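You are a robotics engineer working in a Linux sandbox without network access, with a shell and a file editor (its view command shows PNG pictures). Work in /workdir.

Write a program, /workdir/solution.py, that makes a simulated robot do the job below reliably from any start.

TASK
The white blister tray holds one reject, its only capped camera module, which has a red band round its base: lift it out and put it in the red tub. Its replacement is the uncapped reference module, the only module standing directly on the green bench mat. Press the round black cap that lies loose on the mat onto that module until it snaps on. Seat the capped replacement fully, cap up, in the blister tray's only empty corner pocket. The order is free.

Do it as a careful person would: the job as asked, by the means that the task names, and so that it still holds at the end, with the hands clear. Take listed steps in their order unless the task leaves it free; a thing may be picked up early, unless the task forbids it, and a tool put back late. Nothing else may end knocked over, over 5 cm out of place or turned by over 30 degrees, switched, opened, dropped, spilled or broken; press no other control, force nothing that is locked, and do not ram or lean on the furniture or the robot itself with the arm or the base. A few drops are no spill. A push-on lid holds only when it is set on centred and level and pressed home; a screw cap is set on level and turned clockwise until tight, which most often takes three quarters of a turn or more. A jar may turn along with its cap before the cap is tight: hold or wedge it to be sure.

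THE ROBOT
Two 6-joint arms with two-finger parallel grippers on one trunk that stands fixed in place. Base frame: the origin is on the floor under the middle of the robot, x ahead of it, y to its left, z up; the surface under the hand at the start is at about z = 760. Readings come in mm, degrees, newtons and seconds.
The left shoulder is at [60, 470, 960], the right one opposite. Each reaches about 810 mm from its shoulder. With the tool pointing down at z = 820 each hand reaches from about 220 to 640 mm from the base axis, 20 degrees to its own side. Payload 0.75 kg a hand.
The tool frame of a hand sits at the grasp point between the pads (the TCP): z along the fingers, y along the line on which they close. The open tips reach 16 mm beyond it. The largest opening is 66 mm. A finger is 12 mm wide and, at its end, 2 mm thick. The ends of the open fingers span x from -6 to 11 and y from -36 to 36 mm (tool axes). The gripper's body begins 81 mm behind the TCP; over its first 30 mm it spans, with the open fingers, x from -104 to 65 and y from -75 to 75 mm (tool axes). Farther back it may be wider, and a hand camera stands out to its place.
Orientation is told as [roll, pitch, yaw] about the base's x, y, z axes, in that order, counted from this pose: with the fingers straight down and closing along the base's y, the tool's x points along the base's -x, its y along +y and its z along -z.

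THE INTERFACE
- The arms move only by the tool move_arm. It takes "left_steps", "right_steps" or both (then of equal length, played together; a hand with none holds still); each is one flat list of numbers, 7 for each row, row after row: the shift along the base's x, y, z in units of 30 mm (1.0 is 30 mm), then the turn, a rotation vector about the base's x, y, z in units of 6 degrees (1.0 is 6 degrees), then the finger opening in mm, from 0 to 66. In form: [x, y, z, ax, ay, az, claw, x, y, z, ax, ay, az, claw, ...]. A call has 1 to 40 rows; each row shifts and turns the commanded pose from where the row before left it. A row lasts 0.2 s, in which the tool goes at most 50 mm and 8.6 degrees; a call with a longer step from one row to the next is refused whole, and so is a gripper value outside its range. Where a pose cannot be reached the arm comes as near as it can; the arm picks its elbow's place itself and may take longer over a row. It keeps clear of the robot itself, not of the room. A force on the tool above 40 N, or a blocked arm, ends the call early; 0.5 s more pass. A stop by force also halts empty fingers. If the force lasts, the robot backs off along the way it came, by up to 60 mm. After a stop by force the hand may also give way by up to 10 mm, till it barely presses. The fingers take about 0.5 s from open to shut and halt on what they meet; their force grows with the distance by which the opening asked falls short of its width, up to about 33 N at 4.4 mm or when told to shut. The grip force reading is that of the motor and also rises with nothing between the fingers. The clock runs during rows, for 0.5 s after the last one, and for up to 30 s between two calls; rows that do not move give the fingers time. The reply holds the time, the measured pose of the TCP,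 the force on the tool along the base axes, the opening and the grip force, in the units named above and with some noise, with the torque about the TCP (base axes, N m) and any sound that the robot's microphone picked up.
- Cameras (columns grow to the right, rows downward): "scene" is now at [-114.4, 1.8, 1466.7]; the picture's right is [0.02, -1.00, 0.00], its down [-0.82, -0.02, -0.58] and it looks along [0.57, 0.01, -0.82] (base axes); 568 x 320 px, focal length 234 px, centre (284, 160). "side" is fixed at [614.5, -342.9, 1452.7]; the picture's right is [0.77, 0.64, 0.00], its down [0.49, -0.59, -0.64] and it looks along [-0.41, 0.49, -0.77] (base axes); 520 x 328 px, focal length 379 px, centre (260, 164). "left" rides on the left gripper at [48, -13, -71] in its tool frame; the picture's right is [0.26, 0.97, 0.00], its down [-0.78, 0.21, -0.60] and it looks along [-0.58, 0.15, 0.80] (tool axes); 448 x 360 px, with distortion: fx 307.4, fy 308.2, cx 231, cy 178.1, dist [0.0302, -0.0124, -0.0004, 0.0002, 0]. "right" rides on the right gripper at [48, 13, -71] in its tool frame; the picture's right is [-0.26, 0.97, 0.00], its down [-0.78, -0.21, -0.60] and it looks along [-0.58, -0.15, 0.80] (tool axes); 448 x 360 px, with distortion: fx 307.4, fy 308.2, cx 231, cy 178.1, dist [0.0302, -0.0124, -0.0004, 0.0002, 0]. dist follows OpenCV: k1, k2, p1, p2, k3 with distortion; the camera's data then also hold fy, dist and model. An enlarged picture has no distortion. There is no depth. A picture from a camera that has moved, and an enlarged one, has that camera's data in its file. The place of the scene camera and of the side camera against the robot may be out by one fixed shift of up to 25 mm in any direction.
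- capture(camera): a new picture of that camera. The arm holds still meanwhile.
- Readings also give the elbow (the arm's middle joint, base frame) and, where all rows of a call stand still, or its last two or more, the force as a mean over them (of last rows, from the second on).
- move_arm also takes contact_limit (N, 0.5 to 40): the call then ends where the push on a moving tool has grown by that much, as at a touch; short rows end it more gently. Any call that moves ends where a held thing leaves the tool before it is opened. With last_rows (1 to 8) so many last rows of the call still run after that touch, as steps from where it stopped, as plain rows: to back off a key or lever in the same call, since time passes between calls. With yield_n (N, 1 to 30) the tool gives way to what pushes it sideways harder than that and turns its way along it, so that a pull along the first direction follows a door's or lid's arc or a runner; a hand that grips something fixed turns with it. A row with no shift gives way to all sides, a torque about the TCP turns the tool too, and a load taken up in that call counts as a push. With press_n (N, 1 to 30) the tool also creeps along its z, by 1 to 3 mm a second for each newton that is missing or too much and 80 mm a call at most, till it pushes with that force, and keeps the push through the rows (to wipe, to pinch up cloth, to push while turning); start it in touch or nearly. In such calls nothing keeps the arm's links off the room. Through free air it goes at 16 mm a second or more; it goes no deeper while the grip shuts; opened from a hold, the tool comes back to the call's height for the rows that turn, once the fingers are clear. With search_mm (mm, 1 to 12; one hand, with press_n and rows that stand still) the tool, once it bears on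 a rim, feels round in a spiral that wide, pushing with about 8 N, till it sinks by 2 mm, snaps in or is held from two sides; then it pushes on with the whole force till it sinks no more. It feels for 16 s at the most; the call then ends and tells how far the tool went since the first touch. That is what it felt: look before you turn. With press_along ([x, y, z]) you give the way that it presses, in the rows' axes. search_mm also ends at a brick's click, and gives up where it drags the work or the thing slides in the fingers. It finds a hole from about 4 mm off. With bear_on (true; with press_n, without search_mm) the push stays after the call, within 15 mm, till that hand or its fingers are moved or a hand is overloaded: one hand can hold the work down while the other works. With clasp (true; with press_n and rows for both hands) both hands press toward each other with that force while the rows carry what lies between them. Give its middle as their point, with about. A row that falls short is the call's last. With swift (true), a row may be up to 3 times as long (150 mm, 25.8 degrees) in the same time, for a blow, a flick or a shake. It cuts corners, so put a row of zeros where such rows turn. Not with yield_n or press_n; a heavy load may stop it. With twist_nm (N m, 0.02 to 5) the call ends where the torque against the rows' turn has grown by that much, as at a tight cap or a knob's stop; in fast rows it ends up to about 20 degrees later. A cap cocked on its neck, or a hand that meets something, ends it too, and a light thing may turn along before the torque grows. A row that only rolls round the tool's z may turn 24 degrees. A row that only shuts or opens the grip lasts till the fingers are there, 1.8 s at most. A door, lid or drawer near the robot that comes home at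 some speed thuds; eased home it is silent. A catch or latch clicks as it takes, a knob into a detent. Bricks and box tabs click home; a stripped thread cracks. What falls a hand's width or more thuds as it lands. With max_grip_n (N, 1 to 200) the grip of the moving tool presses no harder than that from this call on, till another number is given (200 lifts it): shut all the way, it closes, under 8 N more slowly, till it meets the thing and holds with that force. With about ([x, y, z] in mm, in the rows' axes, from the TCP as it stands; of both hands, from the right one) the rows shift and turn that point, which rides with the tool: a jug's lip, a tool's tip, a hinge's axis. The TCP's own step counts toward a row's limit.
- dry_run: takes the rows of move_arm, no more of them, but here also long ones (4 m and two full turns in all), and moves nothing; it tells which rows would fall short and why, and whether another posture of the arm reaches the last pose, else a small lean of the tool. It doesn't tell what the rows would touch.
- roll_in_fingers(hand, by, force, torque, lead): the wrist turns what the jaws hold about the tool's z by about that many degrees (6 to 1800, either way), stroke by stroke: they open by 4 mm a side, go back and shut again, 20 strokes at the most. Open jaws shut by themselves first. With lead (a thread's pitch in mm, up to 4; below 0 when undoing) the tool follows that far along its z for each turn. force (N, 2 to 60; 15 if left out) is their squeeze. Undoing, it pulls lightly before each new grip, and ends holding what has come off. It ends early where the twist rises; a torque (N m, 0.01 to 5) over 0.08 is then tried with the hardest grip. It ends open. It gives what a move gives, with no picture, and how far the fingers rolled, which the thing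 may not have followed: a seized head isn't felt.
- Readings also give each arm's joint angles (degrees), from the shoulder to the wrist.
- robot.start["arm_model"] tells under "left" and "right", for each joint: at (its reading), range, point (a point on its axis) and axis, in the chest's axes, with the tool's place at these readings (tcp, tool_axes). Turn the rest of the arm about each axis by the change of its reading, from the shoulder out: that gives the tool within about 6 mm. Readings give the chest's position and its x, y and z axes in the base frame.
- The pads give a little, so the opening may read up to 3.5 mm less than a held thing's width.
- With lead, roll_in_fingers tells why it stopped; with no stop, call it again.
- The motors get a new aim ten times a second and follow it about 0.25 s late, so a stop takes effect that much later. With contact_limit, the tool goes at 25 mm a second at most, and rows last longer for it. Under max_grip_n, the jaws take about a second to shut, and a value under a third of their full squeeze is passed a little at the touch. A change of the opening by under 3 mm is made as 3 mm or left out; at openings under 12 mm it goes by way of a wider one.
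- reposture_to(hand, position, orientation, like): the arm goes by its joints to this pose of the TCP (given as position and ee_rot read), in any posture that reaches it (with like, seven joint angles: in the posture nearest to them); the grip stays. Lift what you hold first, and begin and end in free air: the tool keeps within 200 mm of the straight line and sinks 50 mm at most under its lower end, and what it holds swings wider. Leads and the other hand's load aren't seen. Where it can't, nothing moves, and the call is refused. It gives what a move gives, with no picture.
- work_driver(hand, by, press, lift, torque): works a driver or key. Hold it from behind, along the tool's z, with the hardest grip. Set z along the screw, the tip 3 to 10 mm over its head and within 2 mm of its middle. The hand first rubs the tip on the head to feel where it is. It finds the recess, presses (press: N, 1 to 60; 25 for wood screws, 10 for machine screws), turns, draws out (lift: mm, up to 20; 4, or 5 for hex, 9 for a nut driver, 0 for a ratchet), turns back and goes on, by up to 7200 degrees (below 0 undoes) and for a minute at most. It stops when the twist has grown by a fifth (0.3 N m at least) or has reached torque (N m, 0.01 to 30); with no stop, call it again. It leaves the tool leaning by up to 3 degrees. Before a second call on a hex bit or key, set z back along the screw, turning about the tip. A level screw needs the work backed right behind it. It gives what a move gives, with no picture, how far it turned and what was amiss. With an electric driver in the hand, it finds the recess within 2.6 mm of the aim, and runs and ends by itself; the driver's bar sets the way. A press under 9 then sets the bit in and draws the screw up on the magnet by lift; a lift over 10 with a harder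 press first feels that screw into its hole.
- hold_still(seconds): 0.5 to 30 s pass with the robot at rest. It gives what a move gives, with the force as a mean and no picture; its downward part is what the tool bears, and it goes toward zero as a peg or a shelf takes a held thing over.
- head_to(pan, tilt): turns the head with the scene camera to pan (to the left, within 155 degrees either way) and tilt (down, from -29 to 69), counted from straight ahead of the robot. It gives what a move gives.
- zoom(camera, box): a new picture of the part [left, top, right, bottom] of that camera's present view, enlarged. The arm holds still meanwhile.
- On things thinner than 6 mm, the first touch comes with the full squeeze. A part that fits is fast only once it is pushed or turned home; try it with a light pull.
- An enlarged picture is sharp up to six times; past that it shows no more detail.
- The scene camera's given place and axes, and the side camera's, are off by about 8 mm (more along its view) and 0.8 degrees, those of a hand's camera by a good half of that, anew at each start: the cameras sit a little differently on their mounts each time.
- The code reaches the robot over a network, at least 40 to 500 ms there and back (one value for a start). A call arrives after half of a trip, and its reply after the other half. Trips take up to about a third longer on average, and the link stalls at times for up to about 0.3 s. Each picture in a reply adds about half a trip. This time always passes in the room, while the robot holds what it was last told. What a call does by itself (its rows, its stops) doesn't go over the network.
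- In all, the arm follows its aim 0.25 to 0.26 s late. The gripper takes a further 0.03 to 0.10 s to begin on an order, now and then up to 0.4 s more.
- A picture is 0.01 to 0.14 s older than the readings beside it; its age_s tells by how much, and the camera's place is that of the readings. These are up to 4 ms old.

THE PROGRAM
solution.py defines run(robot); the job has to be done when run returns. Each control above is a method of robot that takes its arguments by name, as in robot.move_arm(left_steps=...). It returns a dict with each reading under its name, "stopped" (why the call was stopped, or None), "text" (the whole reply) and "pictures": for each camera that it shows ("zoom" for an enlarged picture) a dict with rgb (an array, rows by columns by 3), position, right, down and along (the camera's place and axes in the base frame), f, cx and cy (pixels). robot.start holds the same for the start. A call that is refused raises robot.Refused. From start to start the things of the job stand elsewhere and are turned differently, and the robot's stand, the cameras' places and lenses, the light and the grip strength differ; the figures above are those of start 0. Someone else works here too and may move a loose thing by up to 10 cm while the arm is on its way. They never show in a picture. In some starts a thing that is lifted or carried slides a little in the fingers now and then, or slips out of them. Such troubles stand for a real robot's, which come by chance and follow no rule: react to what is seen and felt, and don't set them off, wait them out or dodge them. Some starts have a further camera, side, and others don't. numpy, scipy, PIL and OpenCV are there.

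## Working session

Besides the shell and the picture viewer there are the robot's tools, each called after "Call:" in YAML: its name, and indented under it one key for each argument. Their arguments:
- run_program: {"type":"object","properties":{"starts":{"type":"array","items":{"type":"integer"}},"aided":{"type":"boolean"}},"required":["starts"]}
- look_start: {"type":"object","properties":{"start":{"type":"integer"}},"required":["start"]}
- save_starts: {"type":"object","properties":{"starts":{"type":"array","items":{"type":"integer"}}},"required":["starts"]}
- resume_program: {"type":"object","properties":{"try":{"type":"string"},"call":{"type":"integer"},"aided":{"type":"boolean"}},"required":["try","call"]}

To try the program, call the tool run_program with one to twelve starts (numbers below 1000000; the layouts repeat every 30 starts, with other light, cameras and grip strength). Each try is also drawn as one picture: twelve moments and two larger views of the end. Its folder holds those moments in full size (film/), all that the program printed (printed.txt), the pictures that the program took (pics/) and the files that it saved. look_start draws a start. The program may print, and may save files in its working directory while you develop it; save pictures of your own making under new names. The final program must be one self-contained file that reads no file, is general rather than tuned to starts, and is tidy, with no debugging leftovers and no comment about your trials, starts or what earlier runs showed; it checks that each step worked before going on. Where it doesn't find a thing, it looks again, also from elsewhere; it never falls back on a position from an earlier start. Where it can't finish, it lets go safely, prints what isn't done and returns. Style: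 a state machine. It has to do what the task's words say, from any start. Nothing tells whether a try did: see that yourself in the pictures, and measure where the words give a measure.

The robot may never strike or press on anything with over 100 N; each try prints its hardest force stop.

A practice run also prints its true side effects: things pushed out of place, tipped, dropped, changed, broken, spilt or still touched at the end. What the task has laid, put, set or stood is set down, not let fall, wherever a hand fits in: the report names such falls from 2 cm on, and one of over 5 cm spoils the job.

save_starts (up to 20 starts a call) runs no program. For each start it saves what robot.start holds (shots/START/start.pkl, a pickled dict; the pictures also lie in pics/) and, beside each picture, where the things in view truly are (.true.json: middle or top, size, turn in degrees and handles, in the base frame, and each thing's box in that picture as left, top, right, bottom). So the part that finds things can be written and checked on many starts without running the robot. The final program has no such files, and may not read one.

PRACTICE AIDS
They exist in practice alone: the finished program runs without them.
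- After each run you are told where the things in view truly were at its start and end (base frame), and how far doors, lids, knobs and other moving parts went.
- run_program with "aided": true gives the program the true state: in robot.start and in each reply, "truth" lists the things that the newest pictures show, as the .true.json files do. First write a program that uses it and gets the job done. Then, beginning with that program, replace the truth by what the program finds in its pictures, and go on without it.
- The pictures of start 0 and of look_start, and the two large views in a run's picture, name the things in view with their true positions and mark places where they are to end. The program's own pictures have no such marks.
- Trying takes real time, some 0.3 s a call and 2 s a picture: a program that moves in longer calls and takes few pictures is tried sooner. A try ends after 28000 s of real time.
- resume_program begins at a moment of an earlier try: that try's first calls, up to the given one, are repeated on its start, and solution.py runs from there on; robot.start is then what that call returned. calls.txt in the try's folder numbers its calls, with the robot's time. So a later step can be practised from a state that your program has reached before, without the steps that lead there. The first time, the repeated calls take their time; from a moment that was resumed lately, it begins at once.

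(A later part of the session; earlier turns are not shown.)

```bash
cd /workdir && ls && ls src tools tmp | head -120 && wc -l src/* && cat src/10_core.py src/20_arm.py
```

```text
pics
runs
shots
solution.py
src
start0
tmp
tools
src:
10_core.py
20_arm.py
30_fit.py
40_models.py
50_find.py
60_survey.py
70_hand.py
80_plan.py
90_job.py

tmp:
a.png
an.py
an2.py
arm_old.py
b.png
c.png
capP.pkl
collect.py
expA.py
expB.py
expC.py
expD.py
expE.py
expF.py
expG.py
expH.py
expI.py
expJ.py
expK.py
expM.py
g1.py
g2.py
g3.py
g4.py
g5.py
h1.py
h2.py
h3.py
h4.py
h5.py
h6.py
h7.py
h8.py
h9.py
i1.py
i2.py
i3.py
i4.py
i5.py
i6.py
j1.py
j2.py
k1.py
k2.py
k3.py
k4.py
k5.py
k6.py
k7.py
k8.py
lay.py
lib.py
m1.py
modP.pkl
spy.py
tray.pkl
watch.py

tools:
advstats.py
base.py
brief.py
build.py
dev.py
dsheet.py
ed.py
entries.py
grips.py
kin.py
mont.py
pics.py
sheet.py
  172 src/10_core.py
  164 src/20_arm.py
  157 src/30_fit.py
  127 src/40_models.py
  139 src/50_find.py
   90 src/60_survey.py
  263 src/70_hand.py
   97 src/80_plan.py
  200 src/90_job.py
 1409 total
import copy
import enum
import itertools
import math
from dataclasses import dataclass

import cv2
import numpy as np
from scipy import ndimage
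from scipy.spatial.transform import Rotation

# ---------------------------------------------------------------------------
# Geometry (mm, degrees, base frame)
# ---------------------------------------------------------------------------

UP = np.array([0.0, 0.0, 1.0])
BENCH_Z = 760.0
TOOL_DOWN = np.diag([-1.0, 1.0, -1.0])


def unit(v):
    return v / np.linalg.norm(v, axis=-1, keepdims=True)


def turn(rotvec):
    """Rotation matrix of a rotation vector in radians."""
    return cv2.Rodrigues(np.asarray(rotvec, float))[0]


def turn_between(first, second):
    """Rotation vector, in radians, that takes one orientation to another."""
    return Rotation.from_matrix(second @ first.T).as_rotvec()


def swing(a, b):
    """The least rotation that takes the direction a to the direction b."""
    axis = np.cross(a, b)
    size = np.linalg.norm(axis)
    return np.eye(3) if size < 1e-9 else turn(axis / size * math.atan2(size, a @ b))


def angle_between(a, b):
    return math.degrees(math.atan2(np.linalg.norm(np.cross(a, b)), a @ b))


def tool_pose(yaw, tilt):
    """Tool axes with a level closing line and the fingers leaning toward yaw."""
    return Rotation.from_euler("ZY", [yaw, -tilt], degrees=True).as_matrix() @ TOOL_DOWN


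def yawed(yaw):
    return turn(UP * math.radians(yaw))


def at_height(point, z):
    return np.array([point[0], point[1], z], float)


def flat_distance(a, b):
    return math.hypot(a[0] - b[0], a[1] - b[1])


class Pose:
    """Place and axes of a thing; its third axis points up."""

    def __init__(self, origin, axes=None):
        self.origin = np.array(origin, float)
        self.axes = np.eye(3) if axes is None else axes

    @property
    def up(self):
        return self.axes[:, 2]

    @property
    def yaw(self):
        return math.degrees(math.atan2(self.axes[1, 0], self.axes[0, 0]))

    def to_world(self, points):
        return np.asarray(points, float) @ self.axes.T + self.origin

    def to_local(self, points):
        return (np.asarray(points, float) - self.origin) @ self.axes

    def carry(self, local):
        """The pose in the world of one that is given in this frame."""
        return Pose(self.to_world(local.origin), self.axes @ local.axes)

    def relative(self, pose):
        return Pose(self.to_local(pose.origin), self.axes.T @ pose.axes)

    def moved(self, shift):
        return Pose(self.origin + shift, self.axes)


class View:
    """A picture with its camera, free of lens distortion."""

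    def __init__(self, picture):
        self.position = np.array(picture["position"], float)
        u, _, v = np.linalg.svd(np.array([picture[k] for k in ("right", "down", "along")], float))
        self.axes = u @ v
        self.f, self.cx, self.cy = picture["f"], picture["cx"], picture["cy"]
        rgb = np.ascontiguousarray(picture["rgb"], np.uint8)
        self.height, self.width = rgb.shape[:2]
        if picture.get("dist") is not None:
            lens = np.array([[self.f, 0, self.cx], [0, picture.get("fy", self.f), self.cy], [0, 0, 1]])
            ideal = np.array([[self.f, 0, self.cx], [0, self.f, self.cy], [0, 0, 1]])
            grid = cv2.initUndistortRectifyMap(lens, np.array(picture["dist"], float), None, ideal,
                                               (self.width, self.height), cv2.CV_32FC1)
            rgb = cv2.remap(rgb, *grid, cv2.INTER_CUBIC, borderMode=cv2.BORDER_REPLICATE)
        self.rgb = rgb
        self.slopes = {}
        self.hidden = np.zeros(rgb.shape[:2], np.uint8)

    @property
    def pose(self):
        return Pose(self.position, self.axes.T)

    def placed(self, pose):
        """The same camera somewhere else, to work out where things will show."""
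        camera = copy.copy(self)
        camera.position, camera.axes = pose.origin, pose.axes.T
        return camera

    def without(self, solids):
        """The same picture with all hidden that convex solids, given by their corners, cover."""
        view = copy.copy(self)
        view.hidden = self.hidden.copy()
        for corners in solids:
            pixels = np.clip(self.project(corners), -5000, 5000).astype(np.int32)
            cv2.fillConvexPoly(view.hidden, cv2.convexHull(pixels), 255)
        return view

    def blurred_slopes(self, sigma):
        """Slopes of brightness and greenness to the right and downward, scaled to the blur."""
        if sigma not in self.slopes:
            image = shades(self, sigma)
            self.slopes[sigma] = np.dstack([cv2.Sobel(image, -1, *way) for way in ((1, 0), (0, 1))]) * (sigma / 8)
        return self.slopes[sigma]

    def depth(self, points):
        return (np.asarray(points, float) - self.position) @ self.axes[2]

    def project(self, points):
        local = (np.asarray(points, float) - self.position) @ self.axes.T
        return local[..., :2] / np.maximum(local[..., 2:], 1.0) * self.f + (self.cx, self.cy)

    def rays(self, pixels):
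        xy = (np.asarray(pixels, float) - (self.cx, self.cy)) / self.f
        return np.concatenate([xy, np.ones_like(xy[..., :1])], -1) @ self.axes

    def on_plane(self, pixels, z):
        rays = self.rays(pixels)
        return self.position + rays * ((z - self.position[2]) / rays[..., 2:])

    def inside(self, pixels, margin=0):
        u, v = pixels[..., 0], pixels[..., 1]
        return (u >= margin) & (u <= self.width - 1 - margin) & (v >= margin) & (v <= self.height - 1 - margin)

    def clear(self, pixels, margin=0):
        """Which pixels are within the picture and not marked as hidden."""
        return self.inside(pixels, margin) & (sample(self.hidden, pixels) == 0)

    def box_round(self, point, radius):
        """Zoom box that holds a ball round the point."""
        u, v = self.project(point)
        half_h = min(max(radius * self.f / max(self.depth(point), 1.0), self.height / 12), self.height / 2)
        half_w = half_h * self.width / self.height
        u, v = np.clip(u, half_w, self.width - half_w), np.clip(v, half_h, self.height - half_h)
        return [max(0, int(u - half_w)), max(0, int(v - half_h)),
                min(self.width, int(u + half_w)), min(self.height, int(v + half_h))]


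# ---------------------------------------------------------------------------
# Arms
# ---------------------------------------------------------------------------

JOINTS = [0, 1, 3, 4, 5, 6]                                  # the six that move
DEAD_BAND = np.array([0.17, 1.05, 0.36, 0.06, 0.06, 0.06])  # degrees by which friction makes a joint trail
STIFFNESS = np.array([2.4, 2.4, 2.4, 0.8, 0.8, 0.4])        # N m for each degree


class Kinematics:
    def __init__(self, model, chest):
        self.home = np.array(model["at"])[JOINTS]
        self.points = np.array(model["point"])[JOINTS] + chest
        self.axes = unit(np.array(model["axis"])[JOINTS])
        self.tcp = np.array(model["tcp"]) + chest
        u, _, v = np.linalg.svd(np.array(model["tool_axes"]).T)
        self.tool = u @ v
        self.shoulder = self.points[1]

    def forward(self, q):
        """Pose of the tool and its Jacobian at the joint angles q."""
        rot, shift, axes, points = np.eye(3), np.zeros(3), [], []
        for axis, point, angle in zip(self.axes, self.points, np.radians(q - self.home)):
            axes.append(rot @ axis)
            points.append(rot @ point + shift)
            step = turn(axis * angle)
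            shift = shift + rot @ (point - step @ point)
            rot = rot @ step
        tcp, axes = rot @ self.tcp + shift, np.array(axes)
        return Pose(tcp, rot @ self.tool), np.vstack([np.cross(axes, tcp - np.array(points)).T, axes.T])

    def inverse(self, goal, seed):
        """Joint angles near the seed for a pose, or None if it is out of reach."""
        q = np.array(seed, float)
        weight = np.array([1, 1, 1, 200, 200, 200.0])
        for _ in range(40):
            pose, jacobian = self.forward(q)
            miss = np.r_[goal.origin - pose.origin, turn_between(pose.axes, goal.axes)] * weight
            if np.abs(miss).max() < 0.005:
                return q
            jacobian = jacobian * weight[:, None]
            step = np.degrees(np.linalg.solve(jacobian.T @ jacobian + 4 * np.eye(6), jacobian.T @ miss))
            q += step * min(1.0, 20 / np.abs(step).max())
        return None


class Setback(Exception):
    """A step went wrong; the job is looked over again."""


class Arm:
    """One arm, moved so that its joints' friction is made up for."""

    def __init__(self, robot, side):
        self.robot, self.side = robot, side
        self.kin = Kinematics(robot.start["arm_model"][side], np.array(robot.start["chest position"]))
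        self.opening = 66.0
        self.read(robot.start)
        self.command = self.q.copy()
        self.lens = View(robot.start["pictures"][side])
        self.mount = self.lens.pose.relative(self.tool)     # the tool as it is read, from the camera
        self.fingers = self.mount                           # the tool as it is seen

    def read(self, reply):
        self.reply = reply
        turned = Rotation.from_euler("xyz", reply[self.side + "_ee_rot"], degrees=True).as_matrix()
        self.tool = Pose(reply[self.side + "_position"], turned @ TOOL_DOWN)
        self.width = reply[self.side + "_width"]
        self.force = np.array(reply.get(self.side + "_mean force", reply[self.side + "_force"]), float)
        angles = np.array(reply[self.side + "_joint angles"])[JOINTS]
        solved = self.kin.inverse(self.tool, angles)
        self.q = angles if solved is None else solved

    def solve(self, pose, seed):
        q = self.kin.inverse(pose, seed)
        if q is None:
            raise Setback(f"the {self.side} arm cannot reach {np.round(pose.origin)}")
        return q

    def play(self, commands, **options):
        """Sends joint commands as rows of move_arm."""
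        pose, rows = self.kin.forward(self.command)[0], []
        for q in commands:
            following = self.kin.forward(q)[0]
            shift, spin = following.origin - pose.origin, np.degrees(turn_between(pose.axes, following.axes))
            parts = int(max(np.linalg.norm(shift) / 48, np.linalg.norm(spin) / 8.2)) + 1
            rows += [[*(shift / parts / 30), *(spin / parts / 6), self.opening]] * parts
            pose = following
        self.command = commands[-1]
        for first in range(0, len(rows), 40):
            steps = [float(x) for row in rows[first:first + 40] for x in row]
            self.read(self.robot.move_arm(**{self.side + "_steps": steps}, **options))
            if self.reply["stopped"]:
                self.command = self.q.copy()
                raise Setback(f"the {self.side} arm was stopped: {self.reply['stopped']}")

    def travel(self, poses, pace):
        """Leads the joints along straight lines through the poses, at so many mm a row."""
        pose, q, commands = self.tool, self.q, []
        anchor, lead = q, np.clip(self.command - q, -DEAD_BAND, DEAD_BAND)
        for goal in poses:
            shift, spin = goal.origin - pose.origin, turn_between(pose.axes, goal.axes)
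            count = int(max(np.linalg.norm(shift) / pace, np.degrees(np.linalg.norm(spin)) / 4.5)) + 1
            shares = np.arange(1, count + 1) / count
            if count > 2:
                shares = np.r_[0.4 / count, shares[:-1], 1 - 0.3 / count, 1.0]
            for share in shares:
                q = self.solve(Pose(pose.origin + shift * share, turn(spin * share) @ pose.axes), q)
                moving = np.abs(q - anchor) > 0.08
                lead, anchor = np.where(moving, np.sign(q - anchor) * DEAD_BAND, lead), np.where(moving, q, anchor)
                commands.append(q + lead)
            pose = goal
        self.play(commands + commands[-1:])
        self.command = self.q + lead

    def go(self, *poses, within=4.0, pace=22.0):
        """Moves through the poses, and corrects until the last is reached within so many mm."""
        goal = poses[-1]
        self.travel(poses, pace)
        for _ in range(4):
            miss = np.linalg.norm(goal.origin - self.tool.origin)
            skew = math.degrees(np.linalg.norm(turn_between(self.tool.axes, goal.axes)))
            if miss < within and skew < 0.3 + within / 3:
                break
            if miss > 40:
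                raise Setback(f"the {self.side} arm fell short of {np.round(goal.origin)}")
            self.travel([goal], pace)

    def advance(self, point, pace=5.0):
        """Goes on to a point without turning. It is exact while every joint keeps its way."""
        pose, shift = self.kin.forward(self.command)[0], point - self.tool.origin
        count = max(1, int(np.linalg.norm(shift) / pace))
        commands = [self.solve(pose.moved(shift * (k + 1) / count), self.command) for k in range(count)]
        self.play(commands + commands[-1:])
        F = yawed(self.bearing(point)).T; print("    adv", self.side, F @ shift, F @ (self.tool.origin - point), round(self.reach(point)))  #dbg

    def sink(self, shift):
        """Goes on straight down by a few mm. The base joint and the elbow, which hardly have to
        move for that, are left without lead, or they would creep on."""
        lead = (self.command - self.q) * (0, 1, 0.15, 1, 1, 1)
        steps = [self.solve(self.tool.moved(shift * share), self.q) + lead for share in (0.0, 0.5, 1.0)]
        point = self.tool.origin + shift  #dbg
        self.play(steps + steps[-1:])
        F = yawed(self.bearing(point)).T; print("    snk", self.side, F @ shift, F @ (self.tool.origin - point), round(self.reach(point)))  #dbg

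    def lean(self, rest, force):
        """The command that makes the tool push with a force, from a command that pushes with none."""
        jacobian = self.kin.forward(self.q)[1]
        return rest + (jacobian[:3].T @ force) / 1000 / STIFFNESS

    def set_opening(self, opening, **options):
        self.opening = float(opening)
        self.play([self.command] * 3, **options)

    def camera_at(self, tool):
        return self.lens.placed(tool.carry(self.mount.relative(Pose((0, 0, 0)))))

    def look(self, point=None, radius=None):
        """A picture from the hand's camera, enlarged round a point if one is given."""
        if point is None:
            return View(self.robot.capture(camera=self.side)["pictures"][self.side])
        box = self.camera_at(self.tool).box_round(point, radius)
        return View(self.robot.zoom(camera=self.side, box=box)["pictures"]["zoom"])
```

View /workdir/tmp/a.png

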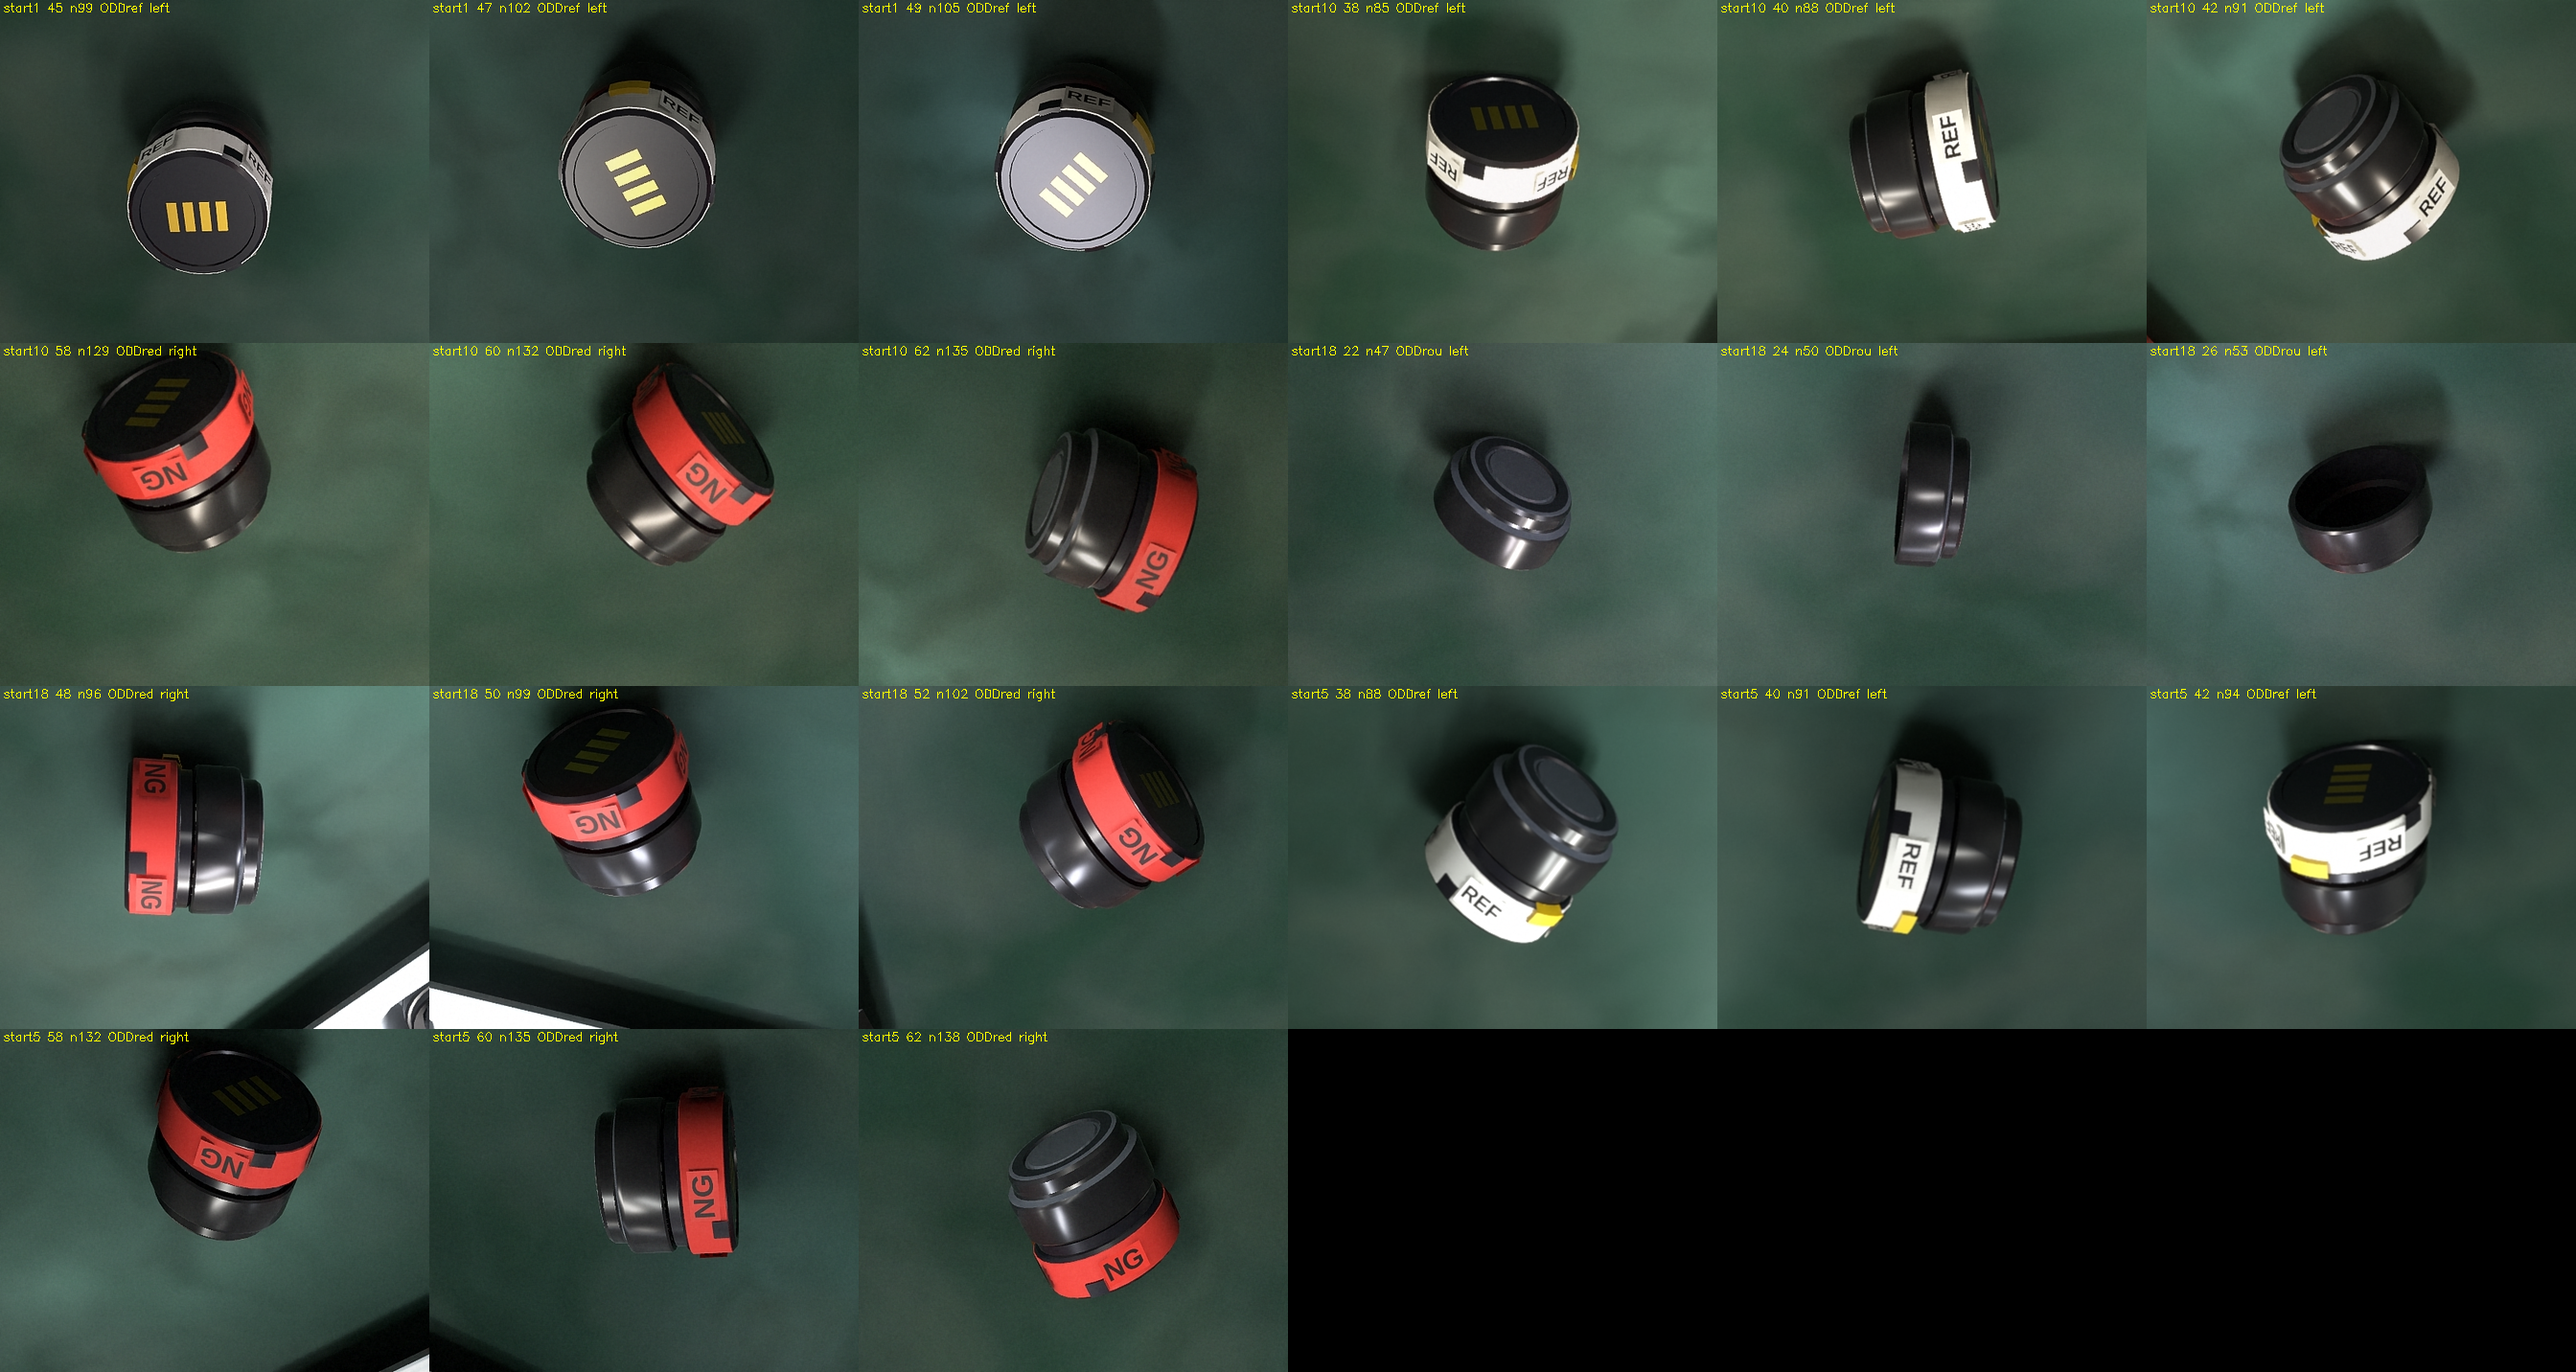

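```bash
cd /workdir && cat src/30_fit.py src/40_models.py
```

```text
# ---------------------------------------------------------------------------
# Fitting edge models to pictures
# ---------------------------------------------------------------------------

BRIGHTER, DARKER, GREENER, ANY = (1.0, 0.0), (-1.0, 0.0), (0.0, 1.0), (0.0, 0.0)


class Edges:
    """Edge points of a model, each with the change that the picture shows along `across`."""

    def __init__(self, points, along, across, change=ANY):
        self.points = np.asarray(points, float).reshape(-1, 3)
        self.along = np.broadcast_to(along, self.points.shape).astype(float)
        self.across = np.broadcast_to(across, self.points.shape).astype(float)
        self.change = np.broadcast_to(change, (len(self.points), 2)).astype(float)

    def __getitem__(self, keep):
        return Edges(self.points[keep], self.along[keep], self.across[keep], self.change[keep])

    @staticmethod
    def join(parts):
        return Edges(*(np.concatenate([getattr(p, k) for p in parts]) for k in ("points", "along", "across", "change")))

    @staticmethod
    def line(start, end, across, change, spacing):
        start, end = np.array(start, float), np.array(end, float)
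        count = max(2, int(np.linalg.norm(end - start) / spacing) + 1)
        return Edges(np.linspace(start, end, count), unit(end - start), across, change)

    @staticmethod
    def ring(radius, z, change, count=72):
        angles = (np.arange(count) + 0.5) * 2 * math.pi / count
        out = np.c_[np.cos(angles), np.sin(angles), np.zeros(count)]
        return Edges(out * radius + UP * z, np.cross(UP, out), out, change)

    def arc(self, eye, least=-1.0, most=1.0):
        """The points that face the eye by so much: 1 is right toward it, -1 right away."""
        facing = (unit((eye - self.points) * (1, 1, 0)) * self.across).sum(1)
        return self[(facing >= least) & (facing <= most)]

    def seen_from(self, eye, solids):
        """Drops the points that lie behind solids, given as upright cylinders (radius, low, high)."""
        seen = np.ones(len(self.points), bool)
        slope = (eye - self.points) / np.maximum(eye[2] - self.points[:, 2:], 1e-3)
        for radius, low, high in solids:
            rise = np.linspace(low, high, 12) - self.points[:, 2:]
            x, y = (self.points[:, k:k + 1] + slope[:, k:k + 1] * rise for k in (0, 1))
            seen &= ~((rise > 0.2) & (np.hypot(x, y) < radius)).any(1)
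        return self[seen]


def sample(image, pixels):
    flat = pixels.reshape(-1, 2).astype(np.float32)
    grid = np.pad(flat, ((0, -len(flat) % 1024), (0, 0))).reshape(-1, 1024, 2)
    values = cv2.remap(image, grid, None, cv2.INTER_LINEAR, borderMode=cv2.BORDER_REPLICATE)
    return values.reshape(-1, *image.shape[2:])[:len(flat)].reshape(*pixels.shape[:-1], *image.shape[2:])


def smooth(image, sigma):
    return cv2.GaussianBlur(image.astype(np.float32), (0, 0), sigma)


def shades(view, sigma=0.7):
    """Brightness and greenness of a picture."""
    rgb = view.rgb.astype(np.float32)
    return np.dstack([smooth(rgb.mean(2), sigma), smooth(2 * (rgb[..., 1] - rgb[..., 0]), max(sigma, 1.1))])


def trace(view, pose, edges):
    """The edge points within the picture, their pixels and the picture's directions across them."""
    points = pose.to_world(edges.points)
    pixels = view.project(points)
    along = unit(view.project(points + 0.05 * edges.along @ pose.axes.T) - pixels + 1e-12)
    normals = np.c_[along[:, 1], -along[:, 0]]
    across = view.project(points + 0.05 * edges.across @ pose.axes.T) - pixels
    normals *= np.where((normals * across).sum(1) < 0, -1, 1)[:, None]
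    keep = view.clear(pixels, 3) & (view.depth(points) > 20)
    return edges[keep], pixels[keep], normals[keep]


def response(slope, change):
    """How well slopes (points, places, shades) show the change expected at each point."""
    signed = (slope * change[:, None]).sum(-1)
    return np.where(change.any(1)[:, None], signed, 0.7 * np.linalg.norm(slope, axis=-1))


def search_edges(view, edges, pose, shifts, sigma, full):
    """Scores, from 0 to 1, for the pose moved by each of the shifts. An edge counts in full
    from the slope `full` on, in a picture blurred by sigma."""
    image = view.blurred_slopes(sigma)
    edges, _, normals = trace(view, pose, edges)
    if len(normals) < 12:
        return np.zeros(len(shifts))
    points, scores = pose.to_world(edges.points), []
    for part in np.array_split(shifts, len(shifts) * len(points) // 300000 + 1):
        pixels = view.project(points[:, None] + part[None])
        slopes = sample(image, pixels)
        across = slopes[..., :2] * normals[:, None, :1] + slopes[..., 2:] * normals[:, None, 1:]
        along = slopes[..., :2] * normals[:, None, 1:] - slopes[..., 2:] * normals[:, None, :1]
        value = response(across, edges.change) - 0.5 * np.abs(response(along, edges.change))
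        scores.append((value / (np.abs(value) + full) * view.inside(pixels)).mean(0))
    return np.concatenate(scores)


def shifts_in_view(view, point, across, along, step, depth_step):
    """A grid of shifts across and along the line of sight to a point."""
    sight = unit(point - view.position)
    first = unit(np.cross(sight, view.axes[1]))
    a, b = (np.arange(-int(r / s), int(r / s) + 1) * s for r, s in ((across, step), (along, depth_step)))
    return np.stack(np.meshgrid(a, a, b), -1).reshape(-1, 3) @ np.array([first, np.cross(sight, first), sight])


def fit_edges(view, model, pose, reaches, shift_sd, turn_sd, floor=2.5, prior=None):
    """Refines a pose so that model(pose), a set of Edges, lies on the picture's edges.

    Each pass searches `reach` mm to either side. The pose is held near the prior by the standard
    deviations in mm and, about its own axes, in degrees. Returns the pose and the share of edge
    points that found their edge."""
    image, prior, share = shades(view), prior or pose, 0.0
    stiffness = 1 / np.r_[np.broadcast_to(shift_sd, 3), np.radians(np.broadcast_to(turn_sd, 3))]
    for reach in reaches:
        edges, pixels, normals = trace(view, pose, model(pose))
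        if len(pixels) < 12:
            return pose, 0.0
        scale = view.f / view.depth(pose.to_world(edges.points))
        span = np.clip(reach * scale, 1.5, 40)
        offsets = np.arange(-int(2 * span.max()) - 1, int(2 * span.max()) + 2) / 2
        spots = pixels[:, None] + normals[:, None] * offsets[None, :, None]
        aside, ahead = np.c_[-normals[:, 1], normals[:, 0]][:, None], 0.75 * normals[:, None]
        slope = response(sum(sample(image, spots + k * aside + ahead) - sample(image, spots + k * aside - ahead)
                             for k in (-1.2, 0, 1.2)) / 4.5, edges.change)
        peak = np.zeros_like(slope, bool)
        peak[:, 1:-1] = (slope[:, 1:-1] >= slope[:, :-2]) & (slope[:, 1:-1] > slope[:, 2:]) & (slope[:, 1:-1] > floor)
        near = np.abs(offsets) / span[:, None]
        merit = np.where(peak & (near <= 1), np.sqrt(np.maximum(slope, 0)) * np.exp(-near ** 2), 0)
        best, found = np.clip(merit.argmax(1), 1, len(offsets) - 2), merit.max(1) > 0
        low, mid, high = (slope[np.arange(len(best)), best + k] for k in (-1, 0, 1))
        bend = np.minimum(low - 2 * mid + high, -1e-6)
        targets = pixels + normals * (offsets[best] + np.clip(0.25 * (low - high) / bend, -0.25, 0.25))[:, None]
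        trust = found * np.clip(mid / (3 * floor), 0, 1)
        for _ in range(4):
            points = pose.to_world(edges.points)
            now = view.project(points)
            miss = ((targets - now) * normals).sum(1)
            outward = (normals * (now - (view.cx, view.cy))).sum(1)[:, None]
            pull = (normals @ view.axes[:2] * view.f - outward * view.axes[2]) / view.depth(points)[:, None]
            frame = np.kron(np.eye(2), pose.axes)
            jacobian = np.c_[pull, np.cross(points - pose.origin, pull)] @ frame
            weight = trust / (1 + (miss / np.maximum(0.4 * span, 0.6)) ** 2) ** 2
            drift = np.r_[prior.origin - pose.origin, turn_between(pose.axes, prior.axes)] @ frame
            step = np.linalg.solve(jacobian.T @ (jacobian * weight[:, None]) + np.diag(stiffness ** 2),
                                   jacobian.T @ (weight * miss) + stiffness ** 2 * drift)
            pose = Pose(pose.origin + pose.axes @ step[:3], pose.axes @ turn(step[3:]))
        share = float(np.mean(found & (np.abs(miss) < np.maximum(1.0, 0.15 * scale))))
    return pose, share


# ---------------------------------------------------------------------------
# Shapes of the fingers, the cap, the module and the tray
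# ---------------------------------------------------------------------------

TIP = np.array([2.85, 0.0, 16.0])     # the middle between the fingertips, in tool axes
CAP_RADIUS, CAP_HEIGHT = 11.875, 11.25
MODULE_RADIUS, MODULE_HEIGHT = 12.6, 20.0
CAP_SEAT = 12.0               # height of a seated cap's lower rim above the module's foot
PITCH, ROWS, COLUMNS, TRAY_BORDER, POCKET_RIM = 33.75, 8, 6, 21.9, 14.83
TRAY_SIZE = np.array([ROWS - 1, COLUMNS - 1]) * PITCH + 2 * TRAY_BORDER
TRAY_HEIGHT, POCKET_DEPTH = 11.0, 10.0
TUB_SIZE, TUB_HEIGHT = np.array([90.0, 110.0]), 35.0

MODULE_SOLIDS = [(11.6, 8.8, 11.5), (10.0, 11.5, 20.8)]


def finger_edges(opening):
    """Outline of both fingertips, in tool axes, as the hand's camera sees it."""
    parts = []
    for side in (-1, 1):
        near, far = (TIP + (x, side * opening / 2, 0) for x in (5.08, -5.08))
        outer = near + (0, side * 1.37, 0)
        out_way, in_way = np.array([0.189, side * 0.443, -1]), np.array([-0.351, side * 0.096, -1])
        parts += [Edges.line(near - (0.8, 0, 0), far + (0.8, 0, 0), UP, ANY, 0.4),
                  Edges.line(outer + out_way, outer + 24 * out_way, (0, side, 0), ANY, 0.8),
                  Edges.line(far + in_way, far + 28 * in_way, (-1, 0, 0), ANY, 1.0)]
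    return Edges.join(parts)


def finger_solids(opening):
    """Corners of the space that each finger takes up, in tool axes."""
    return [np.array([TIP + (x * (6.5 + spread * rise), side * (opening / 2 + y + flare * rise), 1.5 - rise)
                      for rise in (0, 62) for x, spread in ((1, 0.19), (-1, 0.36))
                      for y, flare in ((-1.5, 0.09), (3, 0.45))]) for side in (-1, 1)]


def cylinder(radius, low, high):
    return np.concatenate([Edges.ring(radius, z, ANY, 16).points for z in (low, high)])


def cap_edges(eye):
    """The rings on a cap's top, from the middle of its lower rim."""
    ring = Edges.ring
    return Edges.join([
        ring(7.16, CAP_HEIGHT, BRIGHTER).arc(eye, most=0), ring(6.14, 11.15, DARKER).arc(eye, 0.3),
        ring(9.84, 11.05, DARKER).arc(eye, 0.3), ring(9.84, 11.05, ANY).arc(eye, most=0.3),
        ring(10.67, 7.93, BRIGHTER).arc(eye, 0.1),
        ring(CAP_RADIUS, 7.43, DARKER).arc(eye, 0.3), ring(CAP_RADIUS, 7.43, ANY).arc(eye, -0.2, 0.3)])


def module_edges(eye):
    """The light band round the reference module's base, with its bright upper rim."""
    ring = Edges.ring
    return Edges.join([ring(12.6, 1.54, DARKER).arc(eye, 0.2), ring(12.33, 8.84, BRIGHTER, 96),
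                       ring(12.65, 8.84, DARKER, 96).arc(eye, most=0.25)]).seen_from(eye, MODULE_SOLIDS)


def capped_edges(eye):
    """A cap with the reference module's band under it, from the middle of the cap's lower rim."""
    band = module_edges(eye + UP * CAP_SEAT).arc(eye, 0.3)
    band.points -= UP * CAP_SEAT
    return Edges.join([cap_edges(eye), band])


def seen_by(view, shape):
    """The model that fit_edges takes, for a shape whose edges depend on the eye's place."""
    return lambda pose: shape(pose.to_local(view.position))


def pocket_centre(row, column):
    return np.array([(row - (ROWS - 1) / 2) * PITCH, (column - (COLUMNS - 1) / 2) * PITCH, 0.0])


def tray_edges():
    """The tray's outline and the rims of its pockets, from the middle of its top."""
    x, y, _ = pocket_centre(ROWS - 1, COLUMNS - 1) + TRAY_BORDER
    outline, rims = [], []
    for side in (-1, 1):
        outline += [Edges.line((side * x, 5 - y, 0), (side * x, y - 5, 0), (side, 0, 0), DARKER, 2),
                    Edges.line((5 - x, side * y, 0), (x - 5, side * y, 0), (0, side, 0), DARKER, 2)]
        for row, column in np.ndindex(ROWS, COLUMNS):
            for out, along in np.eye(3)[[[0, 1], [1, 0]]]:
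                middle = pocket_centre(row, column) + side * POCKET_RIM * out
                rims.append(Edges.line(middle - 6 * along, middle + 6 * along, side * out, BRIGHTER, 2.9))
    return Edges.join(outline), Edges.join(outline + rims)


TRAY_OUTLINE, TRAY_EDGES = tray_edges()


def fit_round_thing(view, shape, guess, across, along, tilt_sd=1.2, tilts=(0,)):
    """Pose and share of found edges of a cap or module within `across` and `along` mm of a guess.
    The search starts from each pair of the tilts, in degrees."""
    model, scale = seen_by(view, shape), view.f / view.depth(guess.origin)
    shifts = shifts_in_view(view, guess.origin, across, along, 0.45, 2.5)
    middle, starts = UP * 9, []
    for tilt in itertools.product(tilts, tilts, [0]):
        axes = guess.axes @ turn(np.radians(tilt))
        pose = Pose(guess.to_world(middle) - axes @ middle, axes)
        scores = search_edges(view, model(pose)[::2], pose, shifts, max(0.8, round(0.2 * scale, 1)), 4.0)
        starts.append((scores.max(), pose.moved(shifts[scores.argmax()])))
    start = max(starts, key=lambda found: found[0])[1]
    return fit_edges(view, model, start, (0.6, 0.6, 0.5, 0.4, 0.3, 0.3), 10.0, tilt_sd)


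def track(view, shape, guess, tilt_sd, tilts=(0,), least=0.5):
    """Pose of a cap or module that is expected at the guess, or None. It searches ever more widely."""
    best = guess, 0.0
    for across in (3, 8, 16):
        fit = fit_round_thing(view, shape, guess, across, min(1.3 * across, 11), tilt_sd, tilts if across < 10 else (0,))
        best = max(best, fit, key=lambda fit: fit[1])
        if best[1] > least + 0.15:
            break
    track.share = (across, round(best[1], 2))  #dbg
    return best[0] if best[1] > least else None


def fit_fingers(view, tool, opening):
    """Where the fingers truly are as the camera sees them, and the share of their outline found."""
    edges = finger_edges(opening)
    shifts = shifts_in_view(view, tool.to_world(TIP), 14, 22, 0.8, 2.0)
    scores = search_edges(view, edges[::2], tool, shifts, 1.2, 3.0)
    fits = [fit_edges(view, lambda pose: edges, tool.moved(shifts[k]), (1.2, 0.8, 0.5, 0.5), 10.0, 0.15)
            for k in np.argsort(-scores)[:3]]
    return max(fits, key=lambda fit: fit[1])
```

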